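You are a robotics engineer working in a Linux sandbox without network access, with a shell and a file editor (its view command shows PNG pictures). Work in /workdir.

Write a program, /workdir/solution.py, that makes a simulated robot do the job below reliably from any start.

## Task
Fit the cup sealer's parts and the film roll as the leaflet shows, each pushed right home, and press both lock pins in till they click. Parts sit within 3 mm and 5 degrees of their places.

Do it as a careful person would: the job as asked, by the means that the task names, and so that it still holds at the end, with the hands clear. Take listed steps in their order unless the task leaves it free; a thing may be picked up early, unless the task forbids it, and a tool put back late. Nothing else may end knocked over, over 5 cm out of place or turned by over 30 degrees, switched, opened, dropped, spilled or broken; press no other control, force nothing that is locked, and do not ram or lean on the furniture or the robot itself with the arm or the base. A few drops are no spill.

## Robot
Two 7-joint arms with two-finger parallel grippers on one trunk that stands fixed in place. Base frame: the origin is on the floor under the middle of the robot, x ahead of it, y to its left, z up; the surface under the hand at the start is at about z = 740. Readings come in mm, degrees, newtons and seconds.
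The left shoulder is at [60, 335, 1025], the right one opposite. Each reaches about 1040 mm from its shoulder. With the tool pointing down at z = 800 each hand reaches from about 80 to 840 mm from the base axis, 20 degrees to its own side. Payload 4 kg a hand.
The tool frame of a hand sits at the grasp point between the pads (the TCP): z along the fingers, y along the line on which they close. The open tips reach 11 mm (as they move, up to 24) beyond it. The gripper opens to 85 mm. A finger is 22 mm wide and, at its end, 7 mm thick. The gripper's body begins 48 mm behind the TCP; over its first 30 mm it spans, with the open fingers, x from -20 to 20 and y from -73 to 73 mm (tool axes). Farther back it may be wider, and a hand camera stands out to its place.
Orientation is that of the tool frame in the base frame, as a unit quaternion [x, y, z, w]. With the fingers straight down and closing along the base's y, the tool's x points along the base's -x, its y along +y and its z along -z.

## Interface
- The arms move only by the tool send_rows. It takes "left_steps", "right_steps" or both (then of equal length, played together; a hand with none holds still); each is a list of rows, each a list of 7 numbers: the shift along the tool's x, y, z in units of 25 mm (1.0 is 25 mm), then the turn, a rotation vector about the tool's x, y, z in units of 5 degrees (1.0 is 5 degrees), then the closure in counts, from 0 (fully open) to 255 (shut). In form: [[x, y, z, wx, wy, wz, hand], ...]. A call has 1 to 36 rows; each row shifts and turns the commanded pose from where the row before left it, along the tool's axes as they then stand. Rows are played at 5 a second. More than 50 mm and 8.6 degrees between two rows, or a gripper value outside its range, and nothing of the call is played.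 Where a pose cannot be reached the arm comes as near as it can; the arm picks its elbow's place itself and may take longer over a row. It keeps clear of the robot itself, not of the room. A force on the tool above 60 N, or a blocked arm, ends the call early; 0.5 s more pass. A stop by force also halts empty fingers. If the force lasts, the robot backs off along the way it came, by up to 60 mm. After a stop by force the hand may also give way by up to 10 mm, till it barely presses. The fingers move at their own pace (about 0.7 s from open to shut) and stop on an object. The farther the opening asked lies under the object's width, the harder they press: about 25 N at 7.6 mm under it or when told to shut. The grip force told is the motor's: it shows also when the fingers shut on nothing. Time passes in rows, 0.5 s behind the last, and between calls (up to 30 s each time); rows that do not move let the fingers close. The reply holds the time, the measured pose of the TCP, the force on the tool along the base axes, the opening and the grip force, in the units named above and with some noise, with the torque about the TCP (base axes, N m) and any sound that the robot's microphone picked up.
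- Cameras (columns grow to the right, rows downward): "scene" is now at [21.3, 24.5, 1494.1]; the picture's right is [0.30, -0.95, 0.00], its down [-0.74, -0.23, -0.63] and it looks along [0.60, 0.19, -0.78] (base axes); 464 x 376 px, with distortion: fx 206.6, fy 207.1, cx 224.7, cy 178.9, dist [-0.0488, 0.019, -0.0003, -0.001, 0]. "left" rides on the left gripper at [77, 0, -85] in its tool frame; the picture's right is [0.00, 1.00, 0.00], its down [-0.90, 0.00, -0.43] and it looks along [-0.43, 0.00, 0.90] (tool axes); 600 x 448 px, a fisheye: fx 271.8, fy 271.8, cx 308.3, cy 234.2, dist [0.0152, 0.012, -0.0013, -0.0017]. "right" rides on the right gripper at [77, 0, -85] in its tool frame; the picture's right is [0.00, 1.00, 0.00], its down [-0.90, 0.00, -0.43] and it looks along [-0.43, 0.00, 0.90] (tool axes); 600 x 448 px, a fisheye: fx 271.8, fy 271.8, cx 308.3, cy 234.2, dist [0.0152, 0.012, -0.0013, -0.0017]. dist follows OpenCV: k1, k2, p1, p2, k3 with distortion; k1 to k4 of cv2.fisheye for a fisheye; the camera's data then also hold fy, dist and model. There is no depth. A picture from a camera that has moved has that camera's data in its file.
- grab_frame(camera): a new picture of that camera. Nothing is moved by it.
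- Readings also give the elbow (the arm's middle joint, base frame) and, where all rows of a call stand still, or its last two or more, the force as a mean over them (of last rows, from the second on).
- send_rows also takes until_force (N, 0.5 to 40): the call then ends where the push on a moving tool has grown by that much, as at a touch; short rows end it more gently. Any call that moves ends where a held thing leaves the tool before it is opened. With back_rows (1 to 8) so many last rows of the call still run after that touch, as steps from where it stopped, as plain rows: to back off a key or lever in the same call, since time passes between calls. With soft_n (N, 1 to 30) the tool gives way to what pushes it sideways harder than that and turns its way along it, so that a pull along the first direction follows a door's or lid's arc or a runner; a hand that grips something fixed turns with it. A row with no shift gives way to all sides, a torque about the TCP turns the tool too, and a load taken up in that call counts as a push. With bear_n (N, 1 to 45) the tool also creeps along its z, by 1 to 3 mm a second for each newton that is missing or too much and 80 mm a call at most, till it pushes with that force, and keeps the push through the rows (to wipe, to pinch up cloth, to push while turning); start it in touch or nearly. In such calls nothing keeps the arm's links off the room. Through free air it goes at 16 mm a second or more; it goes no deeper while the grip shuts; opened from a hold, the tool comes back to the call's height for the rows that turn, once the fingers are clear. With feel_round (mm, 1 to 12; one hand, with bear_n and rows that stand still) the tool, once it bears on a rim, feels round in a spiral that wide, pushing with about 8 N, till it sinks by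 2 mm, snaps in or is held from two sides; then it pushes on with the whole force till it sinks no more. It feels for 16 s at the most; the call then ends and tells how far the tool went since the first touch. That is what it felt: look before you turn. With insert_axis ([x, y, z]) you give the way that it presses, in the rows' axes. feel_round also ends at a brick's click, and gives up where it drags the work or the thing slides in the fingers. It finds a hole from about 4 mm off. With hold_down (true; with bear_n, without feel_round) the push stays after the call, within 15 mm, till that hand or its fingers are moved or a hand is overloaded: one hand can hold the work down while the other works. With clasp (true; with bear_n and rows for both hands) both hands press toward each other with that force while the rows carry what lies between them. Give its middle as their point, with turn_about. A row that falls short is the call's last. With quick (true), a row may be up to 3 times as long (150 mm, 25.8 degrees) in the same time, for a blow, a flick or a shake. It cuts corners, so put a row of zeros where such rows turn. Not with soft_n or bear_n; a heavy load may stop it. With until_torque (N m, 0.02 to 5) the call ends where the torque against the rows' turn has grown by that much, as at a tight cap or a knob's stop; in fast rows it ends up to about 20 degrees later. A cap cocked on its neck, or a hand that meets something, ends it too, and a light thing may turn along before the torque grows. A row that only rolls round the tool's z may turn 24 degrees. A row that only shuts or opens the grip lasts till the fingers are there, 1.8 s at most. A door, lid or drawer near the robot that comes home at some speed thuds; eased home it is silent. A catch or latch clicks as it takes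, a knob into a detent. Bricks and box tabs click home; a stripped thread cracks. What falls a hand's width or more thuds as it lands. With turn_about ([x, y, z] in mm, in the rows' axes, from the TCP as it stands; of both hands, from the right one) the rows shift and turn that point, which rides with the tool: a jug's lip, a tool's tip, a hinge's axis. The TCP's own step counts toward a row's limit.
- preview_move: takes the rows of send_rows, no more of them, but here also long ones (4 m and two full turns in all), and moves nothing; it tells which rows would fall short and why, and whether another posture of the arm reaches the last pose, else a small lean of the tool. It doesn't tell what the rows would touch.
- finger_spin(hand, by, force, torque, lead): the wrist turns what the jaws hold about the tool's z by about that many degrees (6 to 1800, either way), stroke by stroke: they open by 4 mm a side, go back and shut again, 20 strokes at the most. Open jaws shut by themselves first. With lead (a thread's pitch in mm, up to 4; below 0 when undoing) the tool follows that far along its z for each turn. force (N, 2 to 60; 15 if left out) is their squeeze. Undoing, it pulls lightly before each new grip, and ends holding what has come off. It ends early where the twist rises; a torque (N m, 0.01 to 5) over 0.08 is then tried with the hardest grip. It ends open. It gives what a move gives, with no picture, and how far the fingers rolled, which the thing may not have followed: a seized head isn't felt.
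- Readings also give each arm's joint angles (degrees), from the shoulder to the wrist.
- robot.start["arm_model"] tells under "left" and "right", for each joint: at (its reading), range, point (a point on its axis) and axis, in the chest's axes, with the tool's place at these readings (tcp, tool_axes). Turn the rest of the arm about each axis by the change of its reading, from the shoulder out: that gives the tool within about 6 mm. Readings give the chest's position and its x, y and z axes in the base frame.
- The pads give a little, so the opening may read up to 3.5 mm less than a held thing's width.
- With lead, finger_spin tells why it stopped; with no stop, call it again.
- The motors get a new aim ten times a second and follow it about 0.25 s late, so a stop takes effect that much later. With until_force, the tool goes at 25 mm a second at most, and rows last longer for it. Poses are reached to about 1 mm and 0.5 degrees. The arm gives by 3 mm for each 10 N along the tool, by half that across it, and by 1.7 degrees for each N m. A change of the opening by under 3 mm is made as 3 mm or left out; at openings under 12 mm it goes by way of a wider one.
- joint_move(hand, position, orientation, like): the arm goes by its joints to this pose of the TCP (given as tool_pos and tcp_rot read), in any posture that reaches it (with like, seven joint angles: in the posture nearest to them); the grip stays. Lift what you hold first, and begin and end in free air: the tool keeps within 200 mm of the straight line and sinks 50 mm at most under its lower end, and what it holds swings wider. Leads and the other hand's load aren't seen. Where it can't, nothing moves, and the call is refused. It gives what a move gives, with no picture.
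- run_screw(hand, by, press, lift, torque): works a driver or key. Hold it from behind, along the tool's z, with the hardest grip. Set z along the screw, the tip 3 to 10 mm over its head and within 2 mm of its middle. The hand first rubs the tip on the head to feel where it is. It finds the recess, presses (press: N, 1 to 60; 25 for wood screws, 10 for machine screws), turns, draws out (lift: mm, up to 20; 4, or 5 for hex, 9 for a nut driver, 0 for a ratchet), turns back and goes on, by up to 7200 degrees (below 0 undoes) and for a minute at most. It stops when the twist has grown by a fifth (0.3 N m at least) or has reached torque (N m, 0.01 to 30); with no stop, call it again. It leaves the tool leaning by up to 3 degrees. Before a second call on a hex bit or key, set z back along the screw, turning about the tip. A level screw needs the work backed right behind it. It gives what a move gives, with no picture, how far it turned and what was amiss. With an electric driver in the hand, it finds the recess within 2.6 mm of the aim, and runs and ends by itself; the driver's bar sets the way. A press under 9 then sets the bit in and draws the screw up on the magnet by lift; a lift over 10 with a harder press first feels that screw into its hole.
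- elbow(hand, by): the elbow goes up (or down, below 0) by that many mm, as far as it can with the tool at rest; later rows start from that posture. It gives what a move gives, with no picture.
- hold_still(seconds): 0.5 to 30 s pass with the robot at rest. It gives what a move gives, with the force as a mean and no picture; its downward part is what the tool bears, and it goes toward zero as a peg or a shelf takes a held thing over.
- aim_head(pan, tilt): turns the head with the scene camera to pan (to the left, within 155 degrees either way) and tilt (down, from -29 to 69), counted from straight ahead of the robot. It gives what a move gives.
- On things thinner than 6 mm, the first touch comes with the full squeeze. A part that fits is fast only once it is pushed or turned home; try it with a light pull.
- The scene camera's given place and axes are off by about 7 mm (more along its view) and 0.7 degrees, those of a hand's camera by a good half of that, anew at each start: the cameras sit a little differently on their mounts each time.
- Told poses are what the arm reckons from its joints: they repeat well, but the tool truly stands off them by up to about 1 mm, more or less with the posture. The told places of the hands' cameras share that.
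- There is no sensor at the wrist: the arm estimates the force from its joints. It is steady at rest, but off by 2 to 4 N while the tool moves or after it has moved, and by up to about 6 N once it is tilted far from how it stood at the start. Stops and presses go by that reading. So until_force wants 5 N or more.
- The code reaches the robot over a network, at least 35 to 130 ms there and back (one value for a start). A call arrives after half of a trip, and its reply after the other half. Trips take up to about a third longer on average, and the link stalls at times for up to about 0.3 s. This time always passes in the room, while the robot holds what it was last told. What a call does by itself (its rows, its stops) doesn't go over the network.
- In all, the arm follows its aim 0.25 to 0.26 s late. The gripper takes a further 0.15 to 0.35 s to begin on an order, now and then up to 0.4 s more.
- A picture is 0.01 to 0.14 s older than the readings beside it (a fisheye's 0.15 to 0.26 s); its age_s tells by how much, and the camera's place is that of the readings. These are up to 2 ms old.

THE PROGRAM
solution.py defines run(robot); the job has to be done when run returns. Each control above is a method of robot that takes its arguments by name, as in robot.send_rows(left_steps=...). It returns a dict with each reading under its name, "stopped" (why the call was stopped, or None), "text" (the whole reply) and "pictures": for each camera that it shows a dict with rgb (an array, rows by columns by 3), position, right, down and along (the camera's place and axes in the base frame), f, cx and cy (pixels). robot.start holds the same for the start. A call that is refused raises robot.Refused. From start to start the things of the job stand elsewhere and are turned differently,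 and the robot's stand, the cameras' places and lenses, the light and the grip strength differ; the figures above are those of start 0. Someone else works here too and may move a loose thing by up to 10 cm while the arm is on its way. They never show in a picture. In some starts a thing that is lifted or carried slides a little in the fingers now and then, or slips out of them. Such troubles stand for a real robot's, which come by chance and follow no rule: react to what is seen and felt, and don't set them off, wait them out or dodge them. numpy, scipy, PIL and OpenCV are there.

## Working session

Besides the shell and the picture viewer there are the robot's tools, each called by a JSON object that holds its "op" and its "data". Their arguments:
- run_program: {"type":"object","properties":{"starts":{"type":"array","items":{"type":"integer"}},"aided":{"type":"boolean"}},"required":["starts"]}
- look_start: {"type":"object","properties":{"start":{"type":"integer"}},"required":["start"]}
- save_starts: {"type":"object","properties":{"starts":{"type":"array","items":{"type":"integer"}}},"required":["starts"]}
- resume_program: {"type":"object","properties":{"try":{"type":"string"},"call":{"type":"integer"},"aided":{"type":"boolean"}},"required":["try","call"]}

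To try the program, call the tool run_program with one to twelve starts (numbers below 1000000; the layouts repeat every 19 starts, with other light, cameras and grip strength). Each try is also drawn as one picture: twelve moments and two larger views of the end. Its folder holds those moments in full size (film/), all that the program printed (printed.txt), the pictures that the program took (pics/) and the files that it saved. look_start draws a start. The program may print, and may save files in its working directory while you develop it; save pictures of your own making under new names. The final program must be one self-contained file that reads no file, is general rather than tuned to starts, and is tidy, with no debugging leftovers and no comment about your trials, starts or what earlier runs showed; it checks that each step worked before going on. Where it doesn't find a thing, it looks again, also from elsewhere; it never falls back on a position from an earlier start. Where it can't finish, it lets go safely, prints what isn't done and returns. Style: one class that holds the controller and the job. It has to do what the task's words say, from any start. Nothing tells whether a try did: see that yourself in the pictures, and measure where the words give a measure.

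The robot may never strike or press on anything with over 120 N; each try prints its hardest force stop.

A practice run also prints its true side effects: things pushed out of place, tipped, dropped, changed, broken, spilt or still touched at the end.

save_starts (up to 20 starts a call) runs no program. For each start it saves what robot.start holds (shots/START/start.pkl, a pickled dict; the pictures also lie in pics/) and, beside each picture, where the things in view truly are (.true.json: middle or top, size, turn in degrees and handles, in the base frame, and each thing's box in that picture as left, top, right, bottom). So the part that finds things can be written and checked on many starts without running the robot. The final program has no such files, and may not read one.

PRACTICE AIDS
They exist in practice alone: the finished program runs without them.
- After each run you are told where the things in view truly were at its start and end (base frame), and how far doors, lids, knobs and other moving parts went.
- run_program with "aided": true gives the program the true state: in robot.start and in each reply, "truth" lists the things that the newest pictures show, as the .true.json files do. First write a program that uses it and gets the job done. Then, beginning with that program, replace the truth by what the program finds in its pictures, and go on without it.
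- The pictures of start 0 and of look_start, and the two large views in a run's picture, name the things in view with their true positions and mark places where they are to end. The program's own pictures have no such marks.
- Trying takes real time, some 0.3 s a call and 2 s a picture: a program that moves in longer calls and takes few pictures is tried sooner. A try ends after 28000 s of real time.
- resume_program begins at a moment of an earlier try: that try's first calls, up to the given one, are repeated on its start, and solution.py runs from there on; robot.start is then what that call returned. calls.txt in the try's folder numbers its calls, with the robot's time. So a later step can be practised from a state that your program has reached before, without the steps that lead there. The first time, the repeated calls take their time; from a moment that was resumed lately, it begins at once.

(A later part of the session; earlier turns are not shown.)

View /tmp/m0.png

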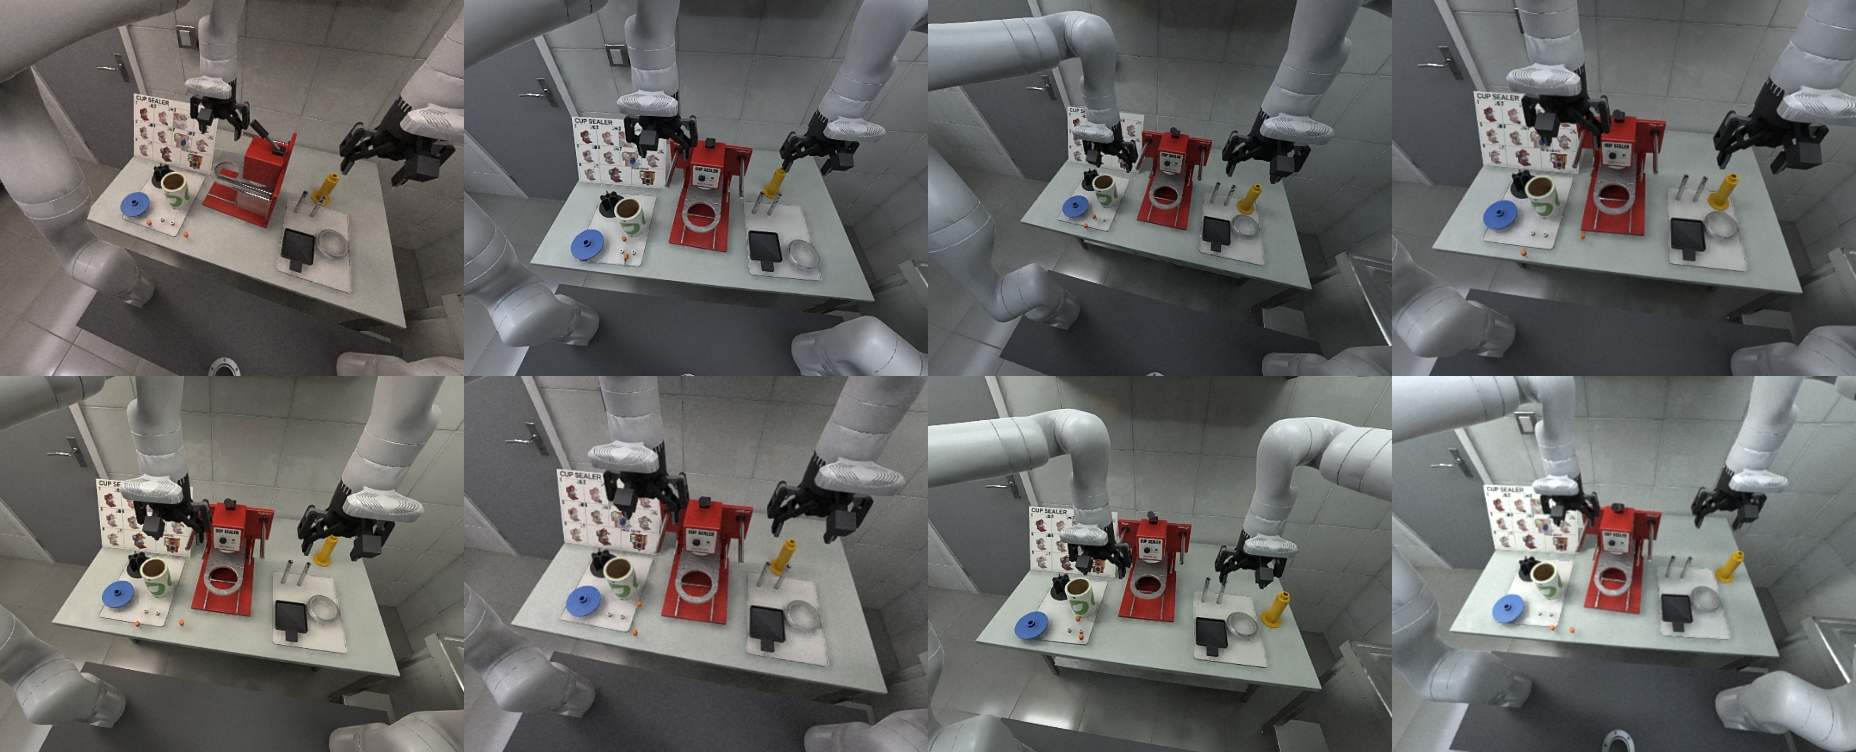

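View /tmp/m1.png

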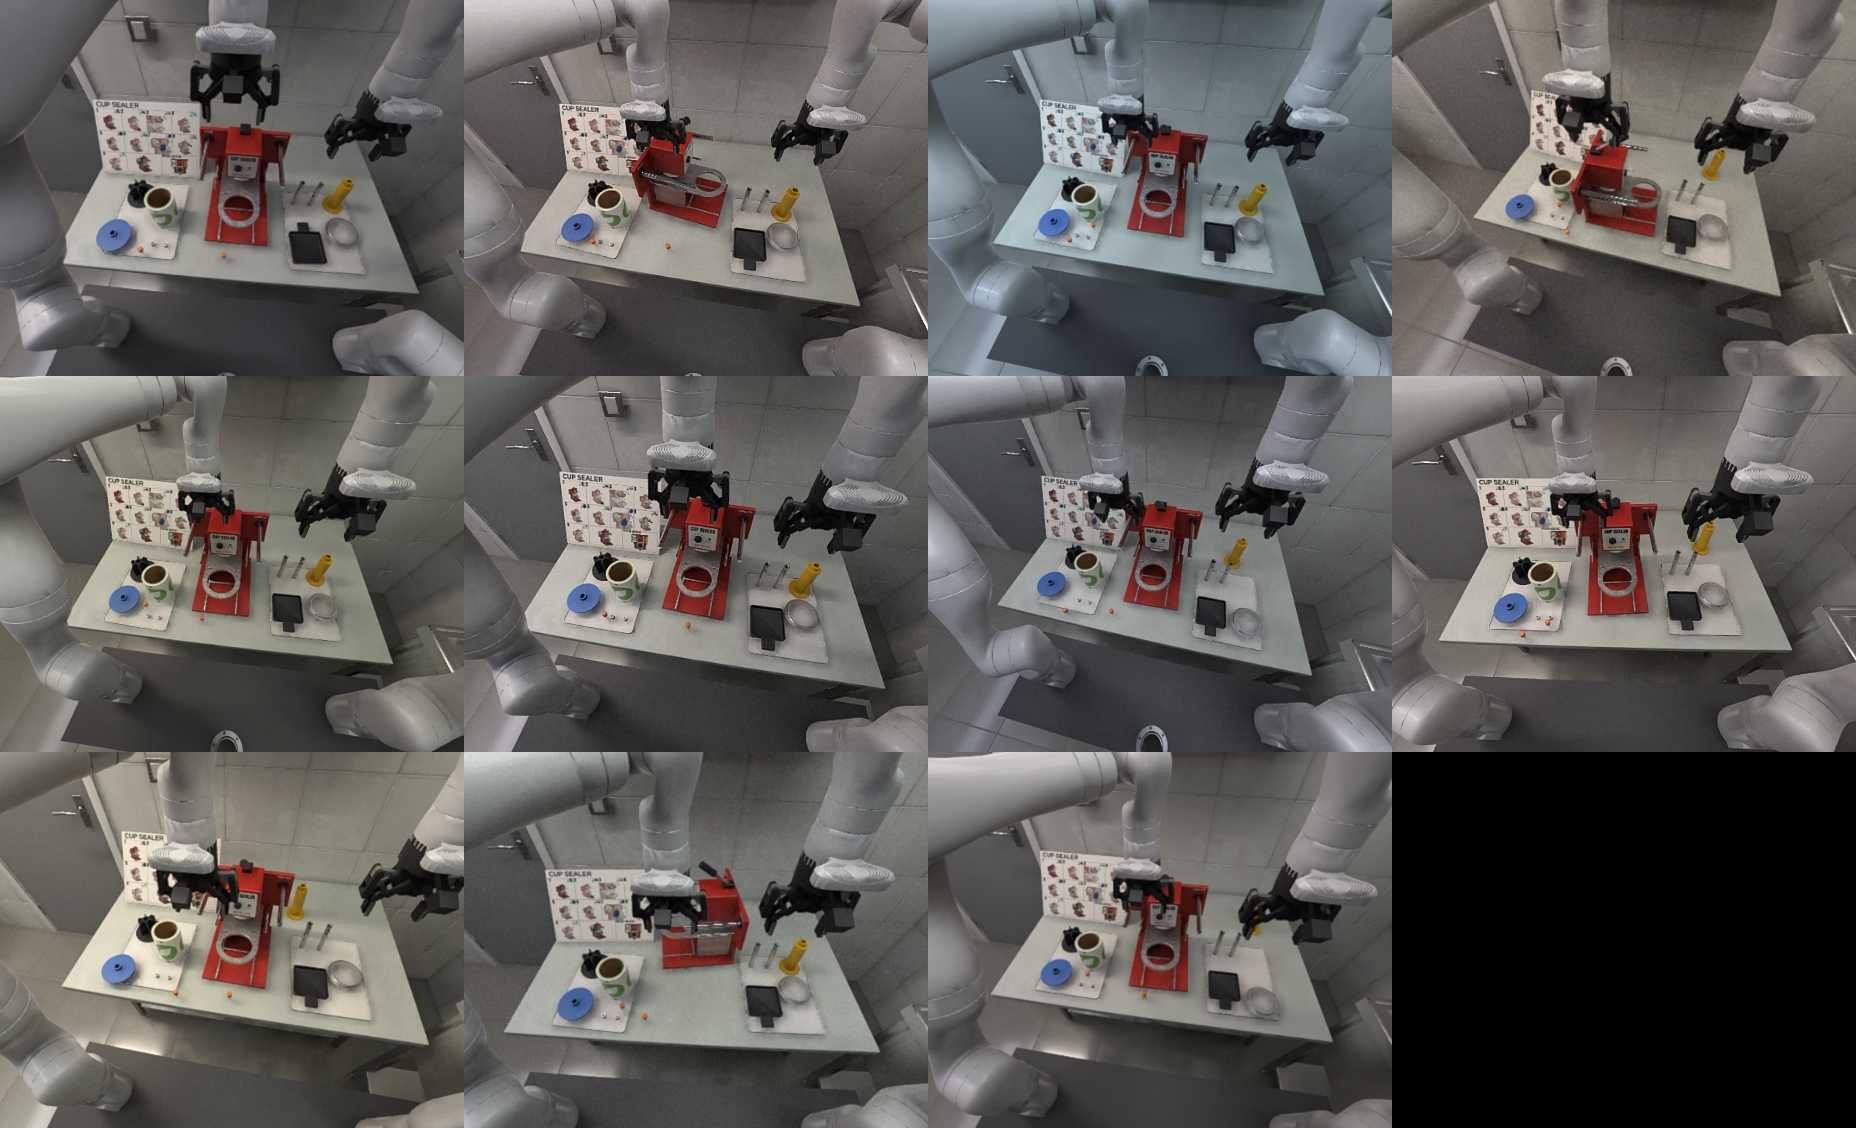

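```bash
mkdir -p /workdir/dev && cd /workdir/dev && cat > base.py <<'EOF'
import numpy as np, cv2, pickle, json
from scipy.spatial.transform import Rotation as Rot
def unit(v):
    v=np.asarray(v,float); return v/np.linalg.norm(v)
def frame(z,x):
    z=unit(z); x=np.asarray(x,float); x=unit(x-z*(x@z)); return np.column_stack([x,np.cross(z,x),z])
CAM_T=np.array([77.,0,-85]); 
_al=unit([-0.4305,0,0.9026]); CAM_R=np.column_stack([[0,1,0],np.cross(_al,[0,1,0]),_al])
def cam_pose(eye,target,up):
    al=unit(np.asarray(target,float)-eye); up=np.asarray(up,float); dn=-unit(up-al*(up@al))
    Rc=np.column_stack([np.cross(dn,al),dn,al]); R=Rc@CAM_R.T
    return np.asarray(eye,float)-R@CAM_T,R
class Cam:
    def __init__(s,p):
        s.rgb=p.get('rgb'); s.p=np.array(p['position'],float)
        R=np.column_stack([p['right'],p['down'],p['along']]); u,_,vt=np.linalg.svd(R); s.R=u@vt
        s.f=p['f']; s.fy=p.get('fy',p['f']); s.cx=p['cx']; s.cy=p['cy']; s.d=np.array(p['dist'],float); s.fish=p['model']=='fisheye'
        s.K=np.array([[s.f,0,s.cx],[0,s.fy,s.cy],[0,0,1.]])
    def proj(s,P):
        P=np.asarray(P,float); Q=(P-s.p)@s.R; x,y,z=Q[...,0],Q[...,1],Q[...,2]
        if s.fish:
            r=np.hypot(x,y)+1e-9; t=np.arctan2(r,z); t2=t*t
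            k=t*(1+t2*(s.d[0]+t2*(s.d[1]+t2*(s.d[2]+t2*s.d[3]))))/r; a,b=x*k,y*k
        else:
            x=x/z; y=y/z; r2=x*x+y*y; k=1+r2*(s.d[0]+r2*(s.d[1]+r2*s.d[4]))
            a=x*k+2*s.d[2]*x*y+s.d[3]*(r2+2*x*x); b=y*k+s.d[2]*(r2+2*y*y)+2*s.d[3]*x*y
        return np.stack([a*s.f+s.cx,b*s.fy+s.cy],-1)
    def ray(s,uv):
        uv=np.asarray(uv,float); a=(uv[...,0]-s.cx)/s.f; b=(uv[...,1]-s.cy)/s.fy
        if s.fish:
            td=np.hypot(a,b)+1e-12; t=td.copy()
            for _ in range(8):
                t2=t*t; t=td/(1+t2*(s.d[0]+t2*(s.d[1]+t2*(s.d[2]+t2*s.d[3]))))
            q=np.stack([a/td*np.sin(t),b/td*np.sin(t),np.cos(t)],-1)
        else:
            n=cv2.undistortPoints(uv.reshape(-1,1,2),s.K,s.d).reshape(uv.shape)
            q=np.concatenate([n,np.ones(n.shape[:-1]+(1,))],-1); q/=np.linalg.norm(q,axis=-1,keepdims=True)
        return q@s.R.T
    def onz(s,uv,z):
        d=s.ray(uv); return s.p+d*((z-s.p[2])/d[...,2])[...,None]
    def onplane(s,uv,p0,n):
        d=s.ray(uv); n=np.asarray(n,float); return s.p+d*(((np.asarray(p0)-s.p)@n)/(d@n))[...,None]
def loadcam(png):
    p=json.load(open(png[:-4]+'.json')); p['rgb']=cv2.imread(png)[:,:,::-1].copy(); return Cam(p)
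class Dev:
    def __init__(s,robot):
        s.r=robot; s.last=robot.start; s.grip={'left':0,'right':0}
    def pose(s,h):
        return np.array(s.last[h+'_tool_pos'],float),Rot.from_quat(s.last[h+'_tcp_rot']).as_matrix()
    def rows(s,h,p,R,step=45,turn=8,grip=None):
        p0,R0=s.pose(h); g=s.grip[h] if grip is None else grip
        rv=Rot.from_matrix(R0.T@R).as_rotvec()
        n=max(1,int(np.ceil(max(np.linalg.norm(p-p0)/step,np.degrees(np.linalg.norm(rv))/turn))))
        out=[]
        for i in range(n):
            Ri=R0@Rot.from_rotvec(rv*i/n).as_matrix()
            out.append([*(Ri.T@(p-p0)/n/25),*(np.degrees(rv)/n/5),g])
        return [[float(x) for x in r] for r in out]
    def move(s,h,p,R=None,step=45,turn=8,**kw):
        p=np.asarray(p,float); R=s.pose(h)[1] if R is None else R
        rows=s.rows(h,p,R,step,turn)
        for i in range(0,len(rows),36):
            s.last=s.r.send_rows(**{h+'_steps':rows[i:i+36]},**kw)
            if s.last['stopped']: break
        s.rep(h,p,R); return s.last
    def jm(s,h,p,R,like=None):
        kw={} if like is None else {'like':[float(x) for x in like]}
        try: s.last=s.r.joint_move(hand=h,position=[float(x) for x in p],orientation=[float(x) for x in Rot.from_matrix(R).as_quat()],**kw)
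        except s.r.Refused as e: print('refused',e); return None
        s.rep(h,np.asarray(p),R); return s.last
    def rep(s,h,p,R):
        p1,R1=s.pose(h)
        print(h,'t',s.last['clock'],'at',p1,'err',np.round(p1-p,1),round(np.degrees(Rot.from_matrix(R1.T@R).magnitude()),1),'F',s.last[h+'_contact_force'],'q',s.last[h+'_joint angles'],s.last['stopped'] or '')
    def grab(s,h):
        r=s.r.grab_frame(camera=h); return Cam(r['pictures'][h])
EOF
python3 -c "
from base import *
c=loadcam('/workdir/shots/1/pics/000_scene.png')
for uv in [(117,184),(203,185)]: print(c.onz(np.array(uv,float),740))
p=c.onz(np.array((117,184.)),740)
print(c.onplane(np.array((108,117.)),p,(0,1,0)))
c=loadcam('/workdir/shots/1/pics/000_left.png')
"

```

```text
[587.42489863 587.08305262 740.        ]
[624.31314324 173.49571876 740.        ]
[ 739.35924881  587.08305262 1010.02403447]
```

View /workdir/shots/1/pics/000_left.png

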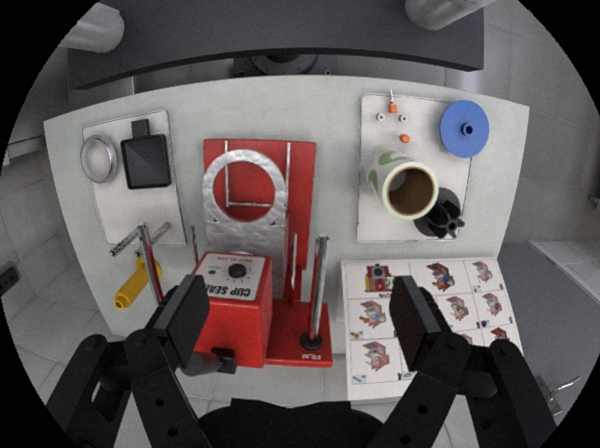

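```bash
cd /workdir/dev && cat > e1.py <<'EOF'
def run(robot):
    d=Dev(robot)
    n=unit([-0.89,0,0.46]); up=np.array([0.46,0,0.89]); o=np.array([605,380,740.])
    for v,dist in ((230,150),(150,150),(75,175)):
        for u in ((-140,-45,50,140) if v!=150 else (140,50,-45,-140)):
            t=o+up*v+np.array([0,u,0])
            nn=n if v>100 else unit([-0.7,0,0.7])
            p,R=cam_pose(t+nn*dist,t+up*15,-up)
            d.move('left',p,R); d.r.hold_still(seconds=0.5); d.grab('left')
    d.move('left',[400,300,1100],frame([0,0,-1],[-1,0,0]))
    # sealer from the front
    d.move('left',[300,250,1100],frame([0,0,-1],[-1,0,0]))
    for eye,t in (([300,150,1100],[560,100,1030]),([300,100,950],[560,70,950]),([250,20,860],[480,0,800]),([250,20,1000],[420,0,860])):
        p,R=cam_pose(np.array(eye,float),t,[0,0,-1]); d.move('left',p,R); d.r.hold_still(seconds=0.5); d.grab('left')
    d.move('left',[300,300,1100],frame([0,0,-1],[-1,0,0]))
    d.move('right',[300,-238,1100])
    for eye,t in (([300,-150,1100],[560,-100,1030]),([300,-100,950],[560,-70,950]),([350,-250,1000],[520,-100,1000])):
        p,R=cam_pose(np.array(eye,float),t,[0,0,-1]); d.move('right',p,R); d.r.hold_still(seconds=0.5); d.grab('right')
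EOF
cat base.py e1.py > ../solution.py
```

```text
(no output)
```

{"op": "run_program", "data": {"starts": [1], "aided": true}}

```text
start 1: the program ran to its end; ended at 65 s after 61 calls; force stops 0; side effects: none; picture: runs/003_start1/film.png
truly, at the start (base frame, mm): cup sealer middle [477.0, -2.0, 938.0], turned -94.0 degrees; drip pan middle [348.0, -243.0, 755.0], turned -90.0 degrees; cup ring middle [344.0, -379.0, 757.0], turned -79.0 degrees; guide roller middle [516.0, -220.0, 813.0], turned -90.0 degrees; guide roller middle [516.0, -285.0, 813.0], turned -90.0 degrees; inner reel disc middle [485.0, 384.0, 783.0], turned -89.0 degrees; sealing film roll middle [402.0, 263.0, 811.0], turned -89.0 degrees; outer reel disc middle [297.0, 408.0, 767.0], turned 118.0 degrees; take-up spool middle [641.0, -315.0, 816.0], turned 75.0 degrees; lock pin middle [328.0, 276.0, 768.0], turned 172.0 degrees; lock pin middle [260.0, 257.0, 754.0], turned 97.0 degrees; right sealer tray middle [416.0, -305.0, 758.0], turned -90.0 degrees
truly, at the end (base frame, mm): cup sealer middle [477.0, -2.0, 938.0], turned -94.0 degrees; drip pan middle [348.0, -243.0, 755.0], turned -90.0 degrees; cup ring middle [344.0, -379.0, 757.0], turned -79.0 degrees; guide roller middle [516.0, -220.0, 813.0], turned -90.0 degrees; guide roller middle [516.0, -285.0, 813.0], turned -90.0 degrees; inner reel disc middle [485.0, 384.0, 783.0], turned -89.0 degrees; sealing film roll middle [402.0, 263.0, 811.0], turned -89.0 degrees; outer reel disc middle [297.0, 408.0, 767.0], turned 118.0 degrees; take-up spool middle [641.0, -315.0, 816.0], turned 75.0 degrees; lock pin middle [328.0, 276.0, 768.0], turned 172.0 degrees; lock pin middle [260.0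, 257.0, 754.0], turned 97.0 degrees; right sealer tray middle [416.0, -305.0, 758.0], turned -90.0 degrees; left sealer tray middle [401.0, 328.0, 751.0], turned -89.0 degrees
truly, parts that move: door lever turns from 0 (shut) to 40 (open) degrees: -0 at the start, -0 to -0 on the way, -0 at the end
25.7, 161.5] 
left t 13.7 at [655.7 520.4 932.3] err [ 0.7  0.4 -0.2] 0.2 F [-3.8, 0.6, 2.3] q [-55.9, 39.0, -44.9, 104.8, 58.9, 8.9, 152.4] 
left t 16.1 at [655.  430.1 932.6] err [-0.   0.1  0.1] 0.1 F [-2.8, 0.9, 2.6] q [-28.1, 28.9, -18.3, 111.7, 56.6, -2.0, 138.3] 
left t 18.7 at [654.7 334.8 933.4] err [-0.3 -0.2  0.9] 0.1 F [-3.1, 1.1, 1.3] q [3.5, 25.9, 6.0, 114.7, 44.4, -4.7, 135.4] 
left t 21.1 at [655.8 239.9 932.3] err [ 0.8 -0.1 -0.2] 0.1 F [-2.5, 1.4, 3.1] q [28.9, 28.0, 21.8, 113.0, 35.3, -1.6, 130.9] 
left t 23.6 at [621.  239.6 885.2] err [ 0.1 -0.4  0.5] 0.4 F [-2.1, -0.2, 1.4] q [5.3, 31.5, -9.1, 102.9, 24.8, 23.7, 146.7] 
left t 26.1 at [621.2 335.  884.3] err [ 0.3  0.  -0.4] 0.4 F [0.1, 0.7, 1.4] q [-14.1, 32.0, -19.1, 104.0, 26.0, 23.2, 158.0] 
left t 29.3 at [620.5 429.9 885.6] err [-0.4 -0.1  0.9] 0.3 F [-1.6, 1.0, -0.2] q [-37.0, 36.7, -36.5, 101.8, 38.5, 27.2, 159.5] 
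left t 31.8 at [620.1 520.7 883.9] err [-0.8  0.7 -0.8] 0.4 F [-2.2, -0.9, 0.0] q [-54.0, 45.0, -50.4, 95.8, 46.6, 34.8, 165.0] 
left t 36.2 at [ 400.7  300.8 1100.4] err [0.7 0.8 0.4] 0.3 F [0.5, -0.6, 0.4] q [-53.8, 14.0, -72.8, 90.7, 13.2, 85.3, 160.4] 
left t 38.2 at [ 299.6  250.5 1099.4] err [-0.4  0.5 -0.6] 0.4 F [0.4, -1.7, 0.6] q [-38.2, -11.4, -44.1, 103.2, -7.8, 84.9, 175.5] 
left t 40.2 at [ 412.4  128.6 1103.5] err [-0.2  0.2 -0.2] 0.5 F [-4.2, 0.6, 1.8] q [-19.0, -21.0, -48.4, 125.3, 5.1, 22.6, 152.6] 
left t 43.8 at [410.1  86.8 983.5] err [ 1.  -0.6  0.6] 0.6 F [-4.8, 0.6, 1.1] q [-60.2, -43.1, -100.6, 144.2, -20.1, -21.5, 145.2] 
left t 47.2 at [390.8  54.2 932.9] err [26.6 44.1 68.7] 9.0 F [-3.7, 1.5, 2.9] q [-67.4, -39.3, -120.6, 139.4, -53.2, -22.1, 172.0] 
left t 50.3 at [354.9   9.1 956.5] err [-0.3  1.5  0.6] 0.5 F [-2.6, 1.2, 0.3] q [-67.8, -32.7, -101.5, 113.0, -28.1, 40.6, 163.2] 
left t 55.0 at [ 300.8  299.2 1099.7] err [ 0.8 -0.8 -0.3] 0.5 F [0.2, -1.0, 1.8] q [-1.4, -9.6, -6.4, 105.1, -1.3, 84.3, 175.5] 
right t 56.5 at [ 300.  -238.2 1100.7] err [ 0.  -0.2  0.7] 0.4 F [-0.2, 0.1, 0.7] q [-44.5, -12.4, -50.3, 102.4, -9.6, 85.4, 175.5] 
right t 58.5 at [ 412.4 -128.3 1102.5] err [-0.2  0.1 -1.2] 0.5 F [-0.2, -2.4, -0.4] q [-21.2, -21.7, -49.3, 125.3, 0.7, 22.3, 157.4] 
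right t 61.6 at [410.  -86.4 983.4] err [0.9 1.  0.5] 0.6 F [-1.4, -1.1, -0.3] q [-60.2, -43.2, -100.4, 144.1, -19.2, -21.4, 144.0] 
right t 63.7 at [410.1 -88.7 984.1] err [-22.3  88.6 -48.8] 34.2 F [-0.1, -1.3, -0.5] q [-60.6, -41.7, -100.3, 144.8, -17.9, -22.5, 144.4]
```

```bash
cd /workdir/dev; ls ../runs/003_start1 ../runs/003_start1/pics | head -60 | tr '\n' ' '; head -c 600 ../runs/003_start1/calls.txt; python3 -c "
from base import *
import glob
fs=sorted(glob.glob('../runs/003_start1/pics/*left.png'))
print(len(fs))
"
```

```text
../runs/003_start1: calls.txt film film.png pics printed.txt solution.py  ../runs/003_start1/pics: 000_left.json 000_left.png 000_right.json 000_right.png 000_scene.json 000_scene.png 003_left.json 003_left.png 007_left.json 007_left.png 010_left.json 010_left.png 014_left.json 014_left.png 017_left.json 017_left.png 021_left.json 021_left.png 024_left.json 024_left.png 028_left.json 028_left.png 031_left.json 031_left.png 035_left.json 035_left.png 038_left.json 038_left.png 042_left.json 042_left.png 048_left.json 048_left.png 052_left.json 052_left.png 055_left.json 055_left.png 059_left.json 059_left.png 065_right.json 065_right.png 069_right.json 069_right.png 072_right.json 072_right.png 1 2.4 s send_rows
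2 3.5 s hold_still
3 3.6 s grab_frame
4 5.6 s send_rows
5 6.7 s hold_still
6 6.8 s grab_frame
7 8.3 s send_rows
8 9.4 s hold_still
9 9.5 s grab_frame
10 10.7 s send_rows
11 11.8 s hold_still
12 11.9 s grab_frame
13 13.7 s send_rows
14 14.8 s hold_still
15 14.9 s grab_frame
16 16.1 s send_rows
17 17.2 s hold_still
18 17.3 s grab_frame
19 18.7 s send_rows
20 19.8 s hold_still
21 19.9 s grab_frame
22 21.1 s send_rows
23 22.2 s hold_still
24 22.4 s grab_frame
25 23.6 s send_rows
26 24.7 s hold_still
27 24.9 s grab_frame
28 26.1 s send_rows
29 27.2 s hold_still
30 27.3 s grab_fram17
```

```bash
cd /workdir/dev; python3 -c "
from base import *
import glob
fs=sorted(glob.glob('../runs/003_start1/pics/*left.png'))[1:13]
ims=[cv2.imread(f)[::-1,::-1][130:,60:540] for f in fs]
ims=ims[3::-1]+ims[4:8]+ims[11:7:-1]
cv2.imwrite('/tmp/a.png',np.vstack([np.hstack(ims[r*4:r*4+4]) for r in range(3)]))
"
```

```text
(no output)
```

View /tmp/a.png

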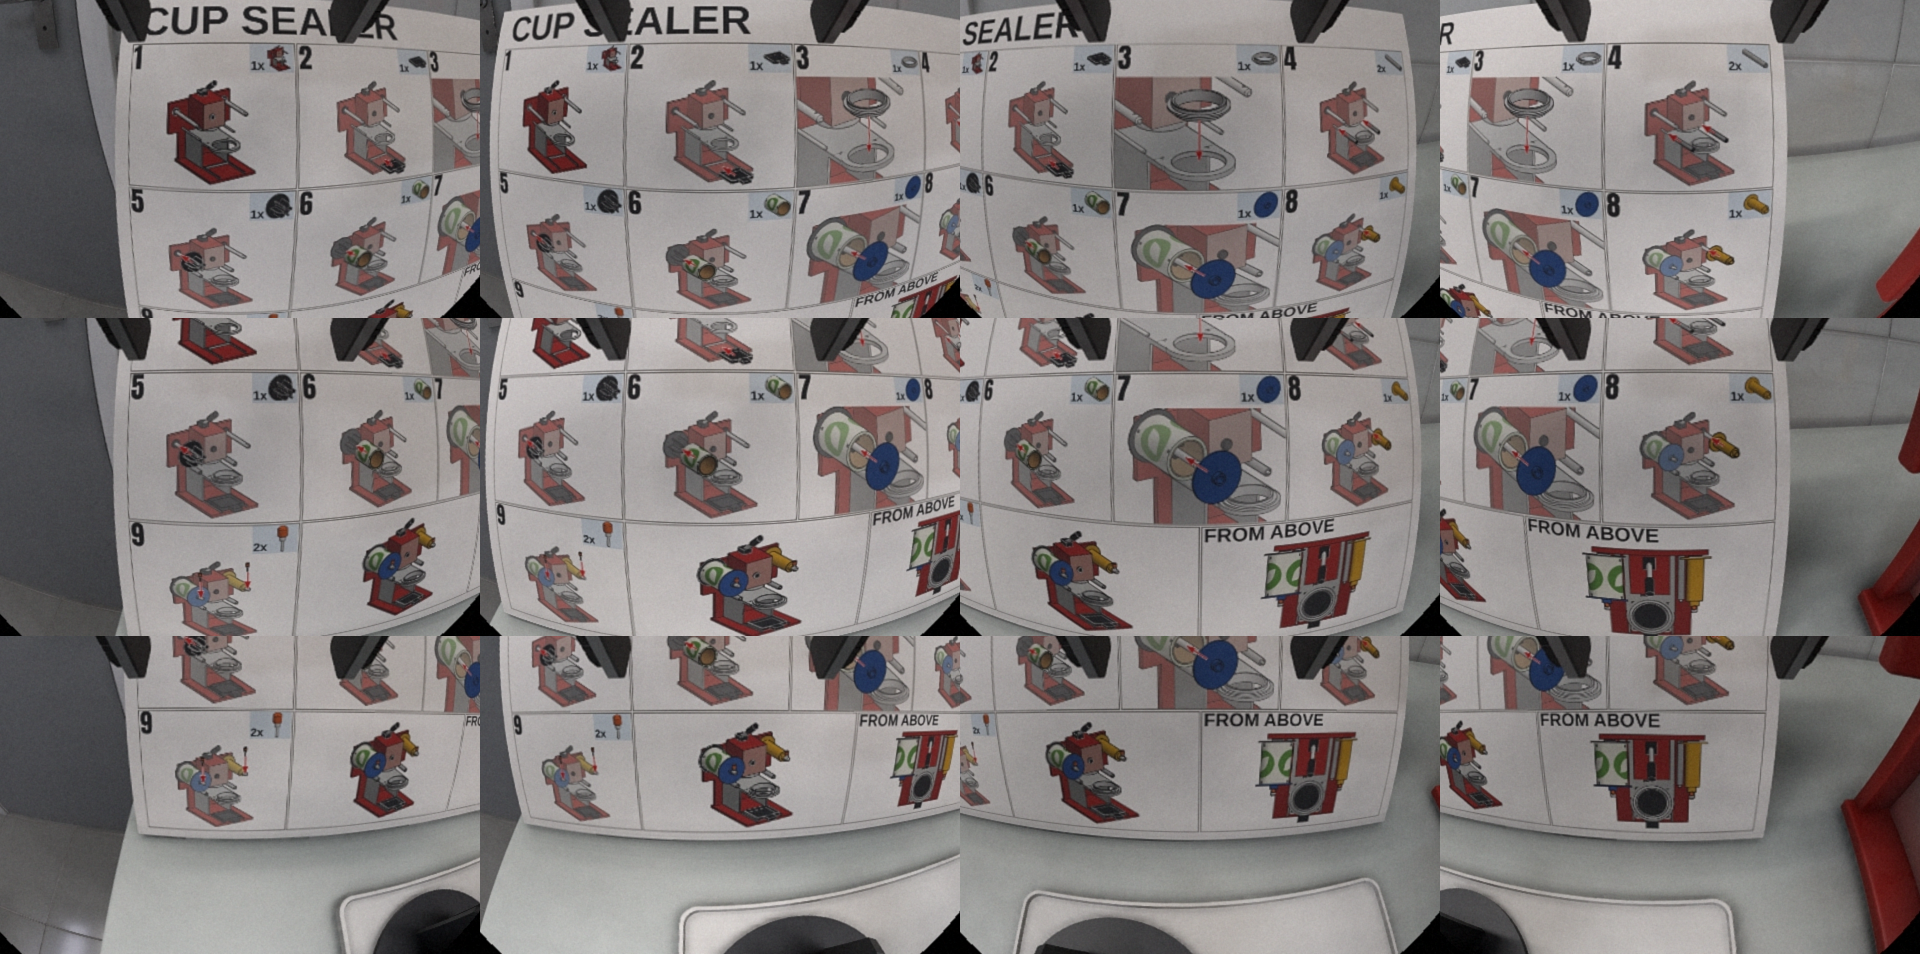

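```bash
cd /workdir/dev; python3 -c "
from base import *
import glob
fs=sorted(glob.glob('../runs/003_start1/pics/*left.png'))[1:13]
ims=[cv2.imread(f)[::-1,::-1][130:,60:540] for f in fs]
ims=ims[3::-1]+ims[4:8]+ims[11:7:-1]
M=np.vstack([np.hstack(ims[r*4:r*4+4]) for r in range(3)])
cs=[(712,115),(1200,115),(1690,115),(212,450),(712,450),(1200,450),(1690,450),(212,770),(755,770),(1310,770)]
t=[cv2.resize(M[y-70:y+70,x-75:x+75],None,fx=2.6,fy=2.6,interpolation=cv2.INTER_CUBIC) for x,y in cs]
o=np.vstack([np.hstack(t[:5]),np.hstack(t[5:])])
cv2.imwrite('/tmp/a.png',np.clip(o*1.35,0,255).astype('u1'))
fs=['048_left','052_left','055_left','059_left','065_right','069_right']
ims=[cv2.imread('../runs/003_start1/pics/'+f+'.png')[::-1,::-1] for f in fs]
cv2.imwrite('/tmp/b.png',np.vstack([np.hstack(ims[r*3:r*3+3]) for r in range(2)]))
"
```

```text
(no output)
```

View /tmp/a.png

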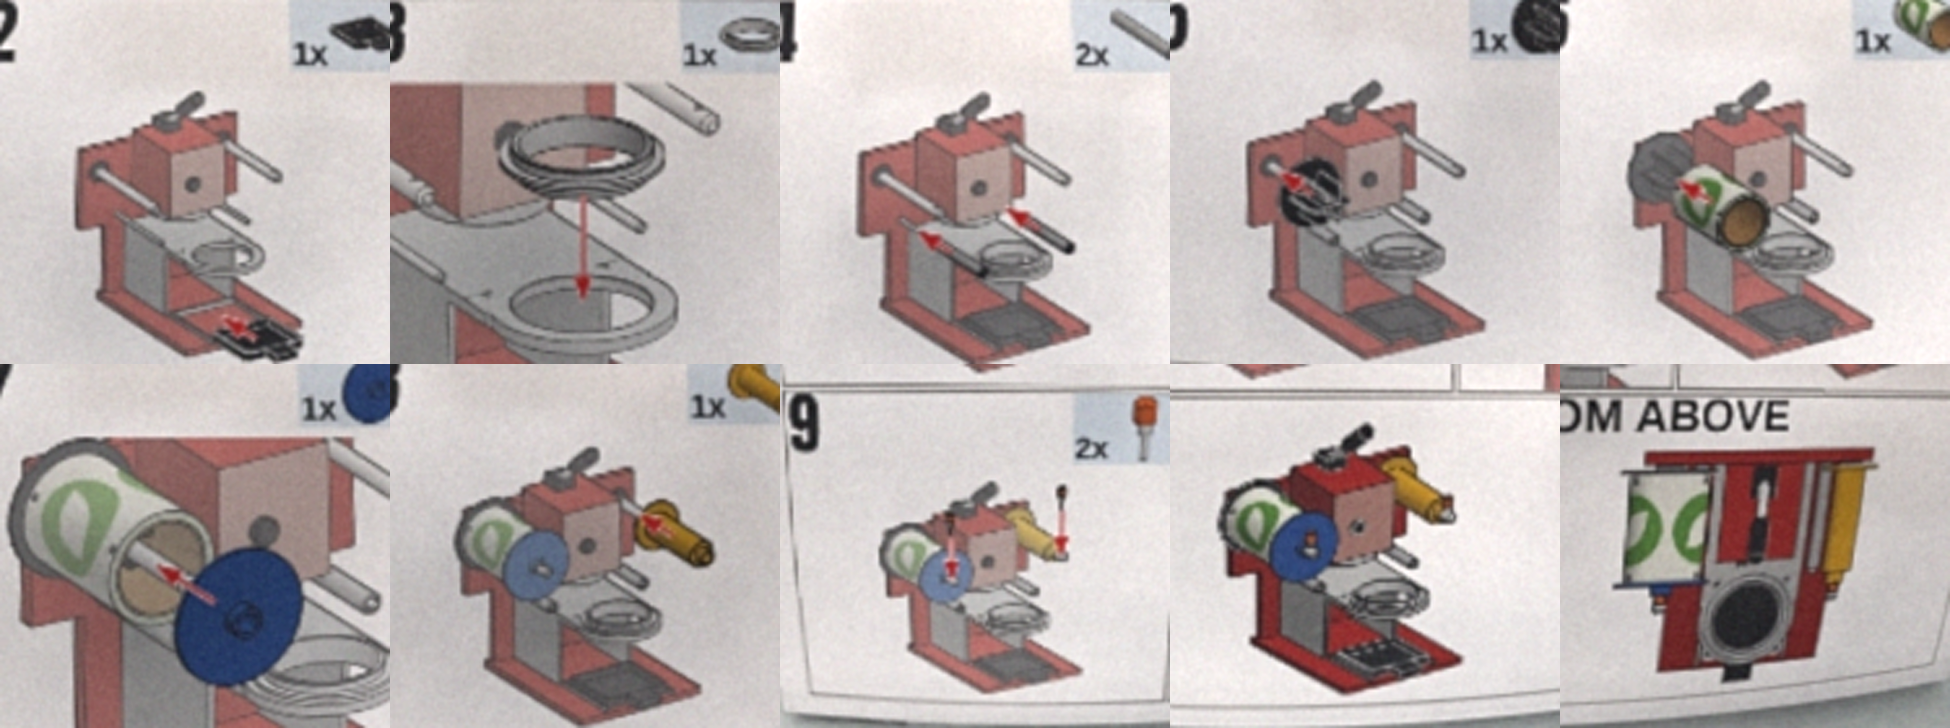

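View /tmp/b.png

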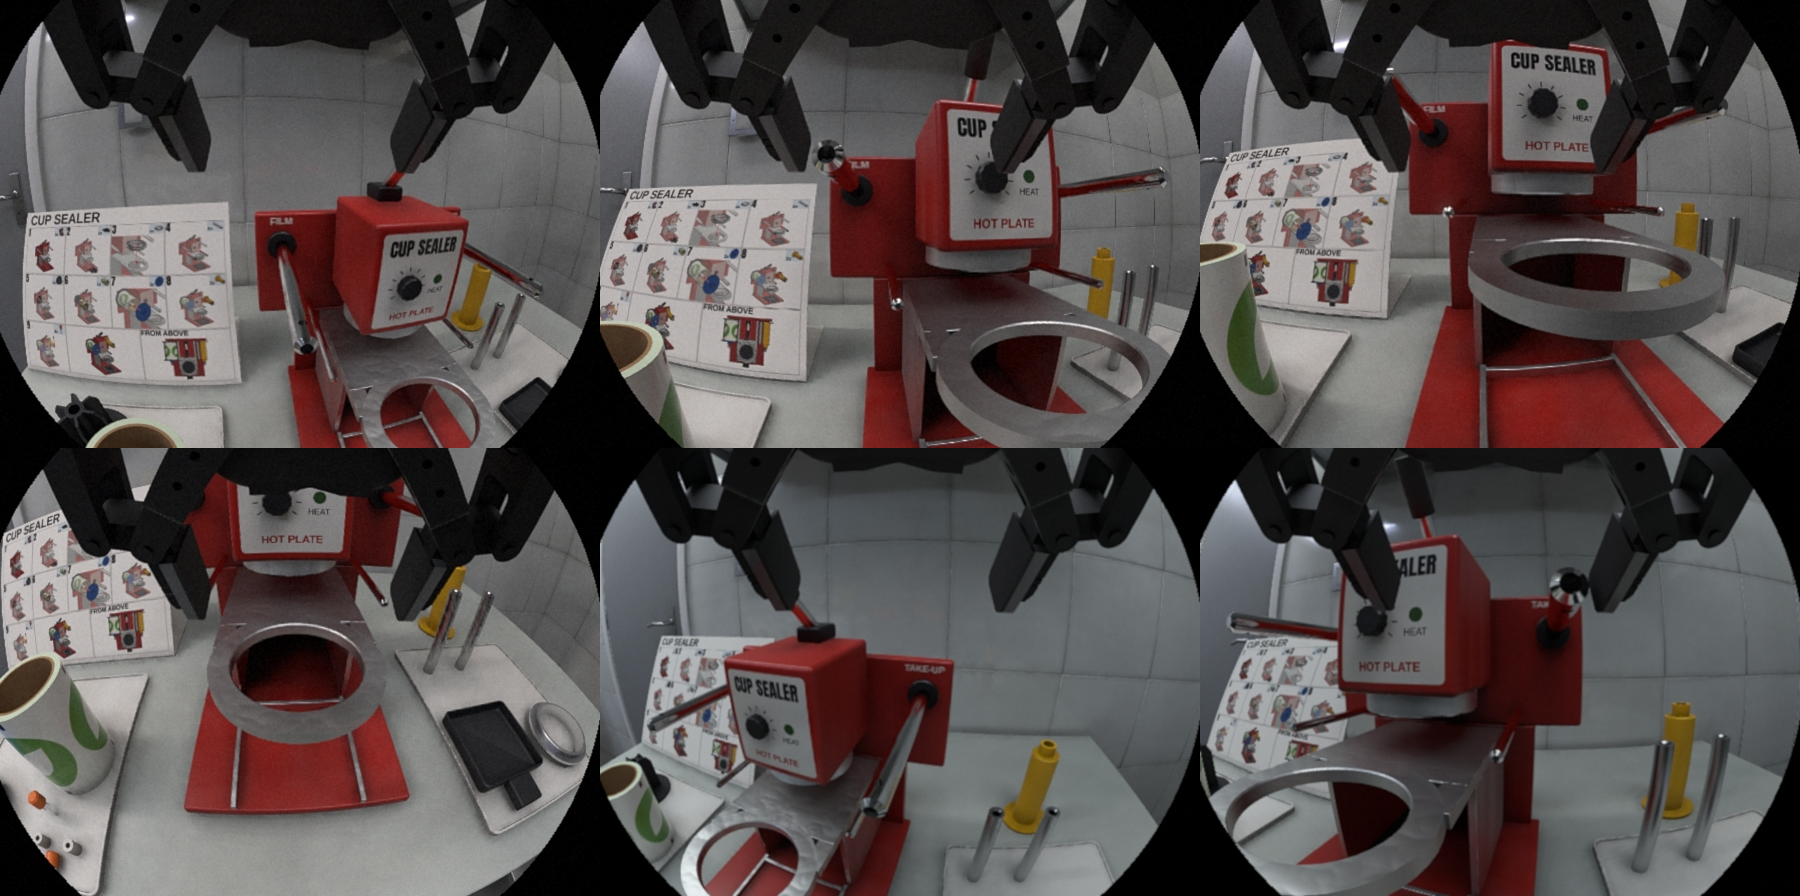

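View /workdir/runs/003_start1/film.png

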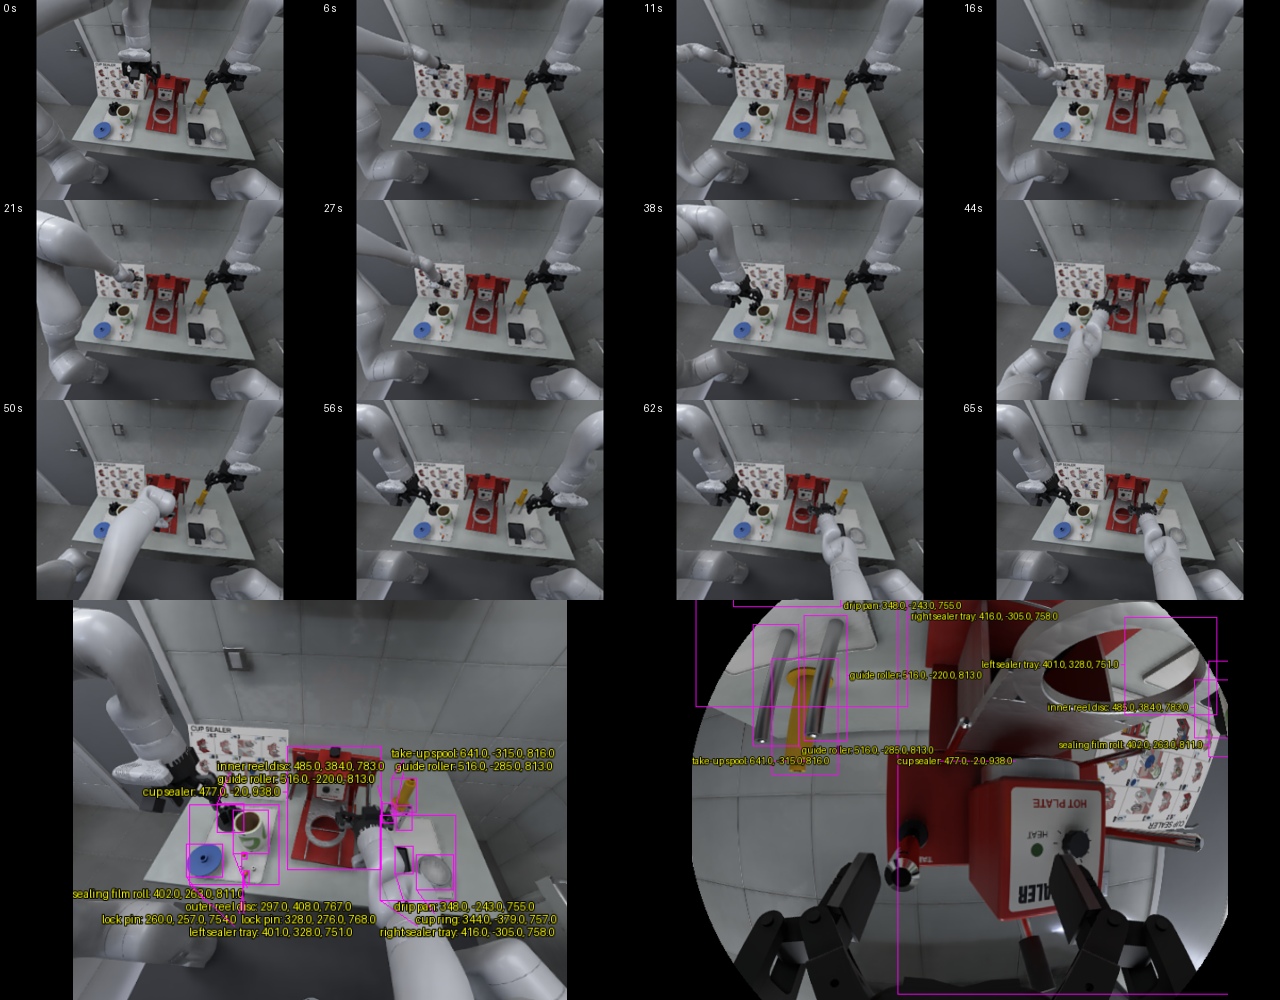

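```bash
cd /workdir/; ls runs/003_start1/film; head -5 runs/003_start1/printed.txt
```

```text
00_0s.png
01_6s.png
02_11s.png
03_16s.png
04_21s.png
05_27s.png
06_38s.png
07_44s.png
08_50s.png
09_56s.png
10_62s.png
11_65s.png
left t 2.4 at [ 691.9  240.  1003.4] err [ 0.1  0.  -0.3] 0.1 F [-3.4, 2.0, 1.2] q [17.5, 24.1, 7.9, 100.5, 18.6, 14.2, 152.2] 
left t 5.6 at [ 691.3  334.5 1004.1] err [-0.5 -0.5  0.4] 0.1 F [-1.9, 1.1, 1.0] q [-11.4, 23.9, -14.6, 101.9, 25.8, 13.0, 157.3] 
left t 8.3 at [ 691.9  430.5 1003.3] err [ 0.1  0.5 -0.4] 0.2 F [-2.1, 1.2, 2.6] q [-40.3, 30.1, -39.7, 99.0, 39.4, 16.9, 157.9] 
left t 10.7 at [ 691.5  519.8 1003.5] err [-0.3 -0.2 -0.2] 0.2 F [-1.7, -0.7, 1.9] q [-59.0, 41.0, -58.8, 93.1, 50.8, 25.7, 161.5] 
left t 13.7 at [655.7 520.4 932.3] err [ 0.7  0.4 -0.2] 0.2 F [-3.8, 0.6, 2.3] q [-55.9, 39.0, -44.9, 104.8, 58.9, 8.9, 152.4] 
```

```bash
cd /workdir
cd dev && cat > e2.py <<'EOF'
def view(d,h,t,dist,az,el,tag=''):
    t=np.array(t,float); a,e=np.radians(az),np.radians(el)
    al=np.array([np.cos(a)*np.cos(e),np.sin(a)*np.cos(e),-np.sin(e)])
    dn=np.array([np.cos(a)*np.sin(e),np.sin(a)*np.sin(e),np.cos(e)])
    p,R=cam_pose(t-al*dist,t+dn*dist*0.2,-dn)
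    d.move(h,p,R); d.r.hold_still(seconds=0.5); d.grab(h)
DOWN=frame([0,0,-1],[-1,0,0])
def run(robot):
    d=Dev(robot); h='left'
    d.move(h,[400,330,1100],DOWN)
    view(d,h,[485,384,790],210,0,88)
    view(d,h,[485,384,790],190,-50,50)
    view(d,h,[485,384,780],180,-80,20)
    d.move(h,[400,480,1000])
    view(d,h,[297,408,770],180,-90,12)
    view(d,h,[297,408,770],170,-90,50)
    view(d,h,[297,408,770],170,-60,88)
    d.move(h,[330,330,1050])
    view(d,h,[402,263,870],170,-30,88)
    view(d,h,[295,265,760],170,-30,80)
    view(d,h,[280,257,760],150,-70,45)
    d.move(h,[330,250,1150])
    view(d,h,[420,110,1020],150,-30,88)
    view(d,h,[420,110,1020],150,-60,50)
    view(d,h,[480,90,950],250,-80,20)
    d.move(h,[330,300,1150])
    d.move(h,[330,300,1150],DOWN)
    h='right'
    view(d,h,[348,-243,760],190,0,88)
    view(d,h,[344,-379,760],170,30,88)
    view(d,h,[344,-379,760],170,70,45)
    view(d,h,[344,-379,757],190,90,12)
    d.move(h,[344,-400,950])
    view(d,h,[330,-243,757],170,90,40)
    d.move(h,[400,-300,1050],DOWN)
    view(d,h,[516,-250,880],170,0,88)
    view(d,h,[516,-250,810],190,20,25)
    d.move(h,[500,-330,1050])
    view(d,h,[641,-315,890],170,20,88)
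    view(d,h,[641,-315,820],200,70,25)
    d.move(h,[450,-350,1150])
    view(d,h,[440,-115,1020],150,30,88)
    view(d,h,[440,-115,1020],150,70,50)
    view(d,h,[480,-90,950],250,80,20)
    view(d,h,[400,-20,800],230,70,15)
EOF
cat base.py e2.py > ../solution.py
```

```text
(no output)
```

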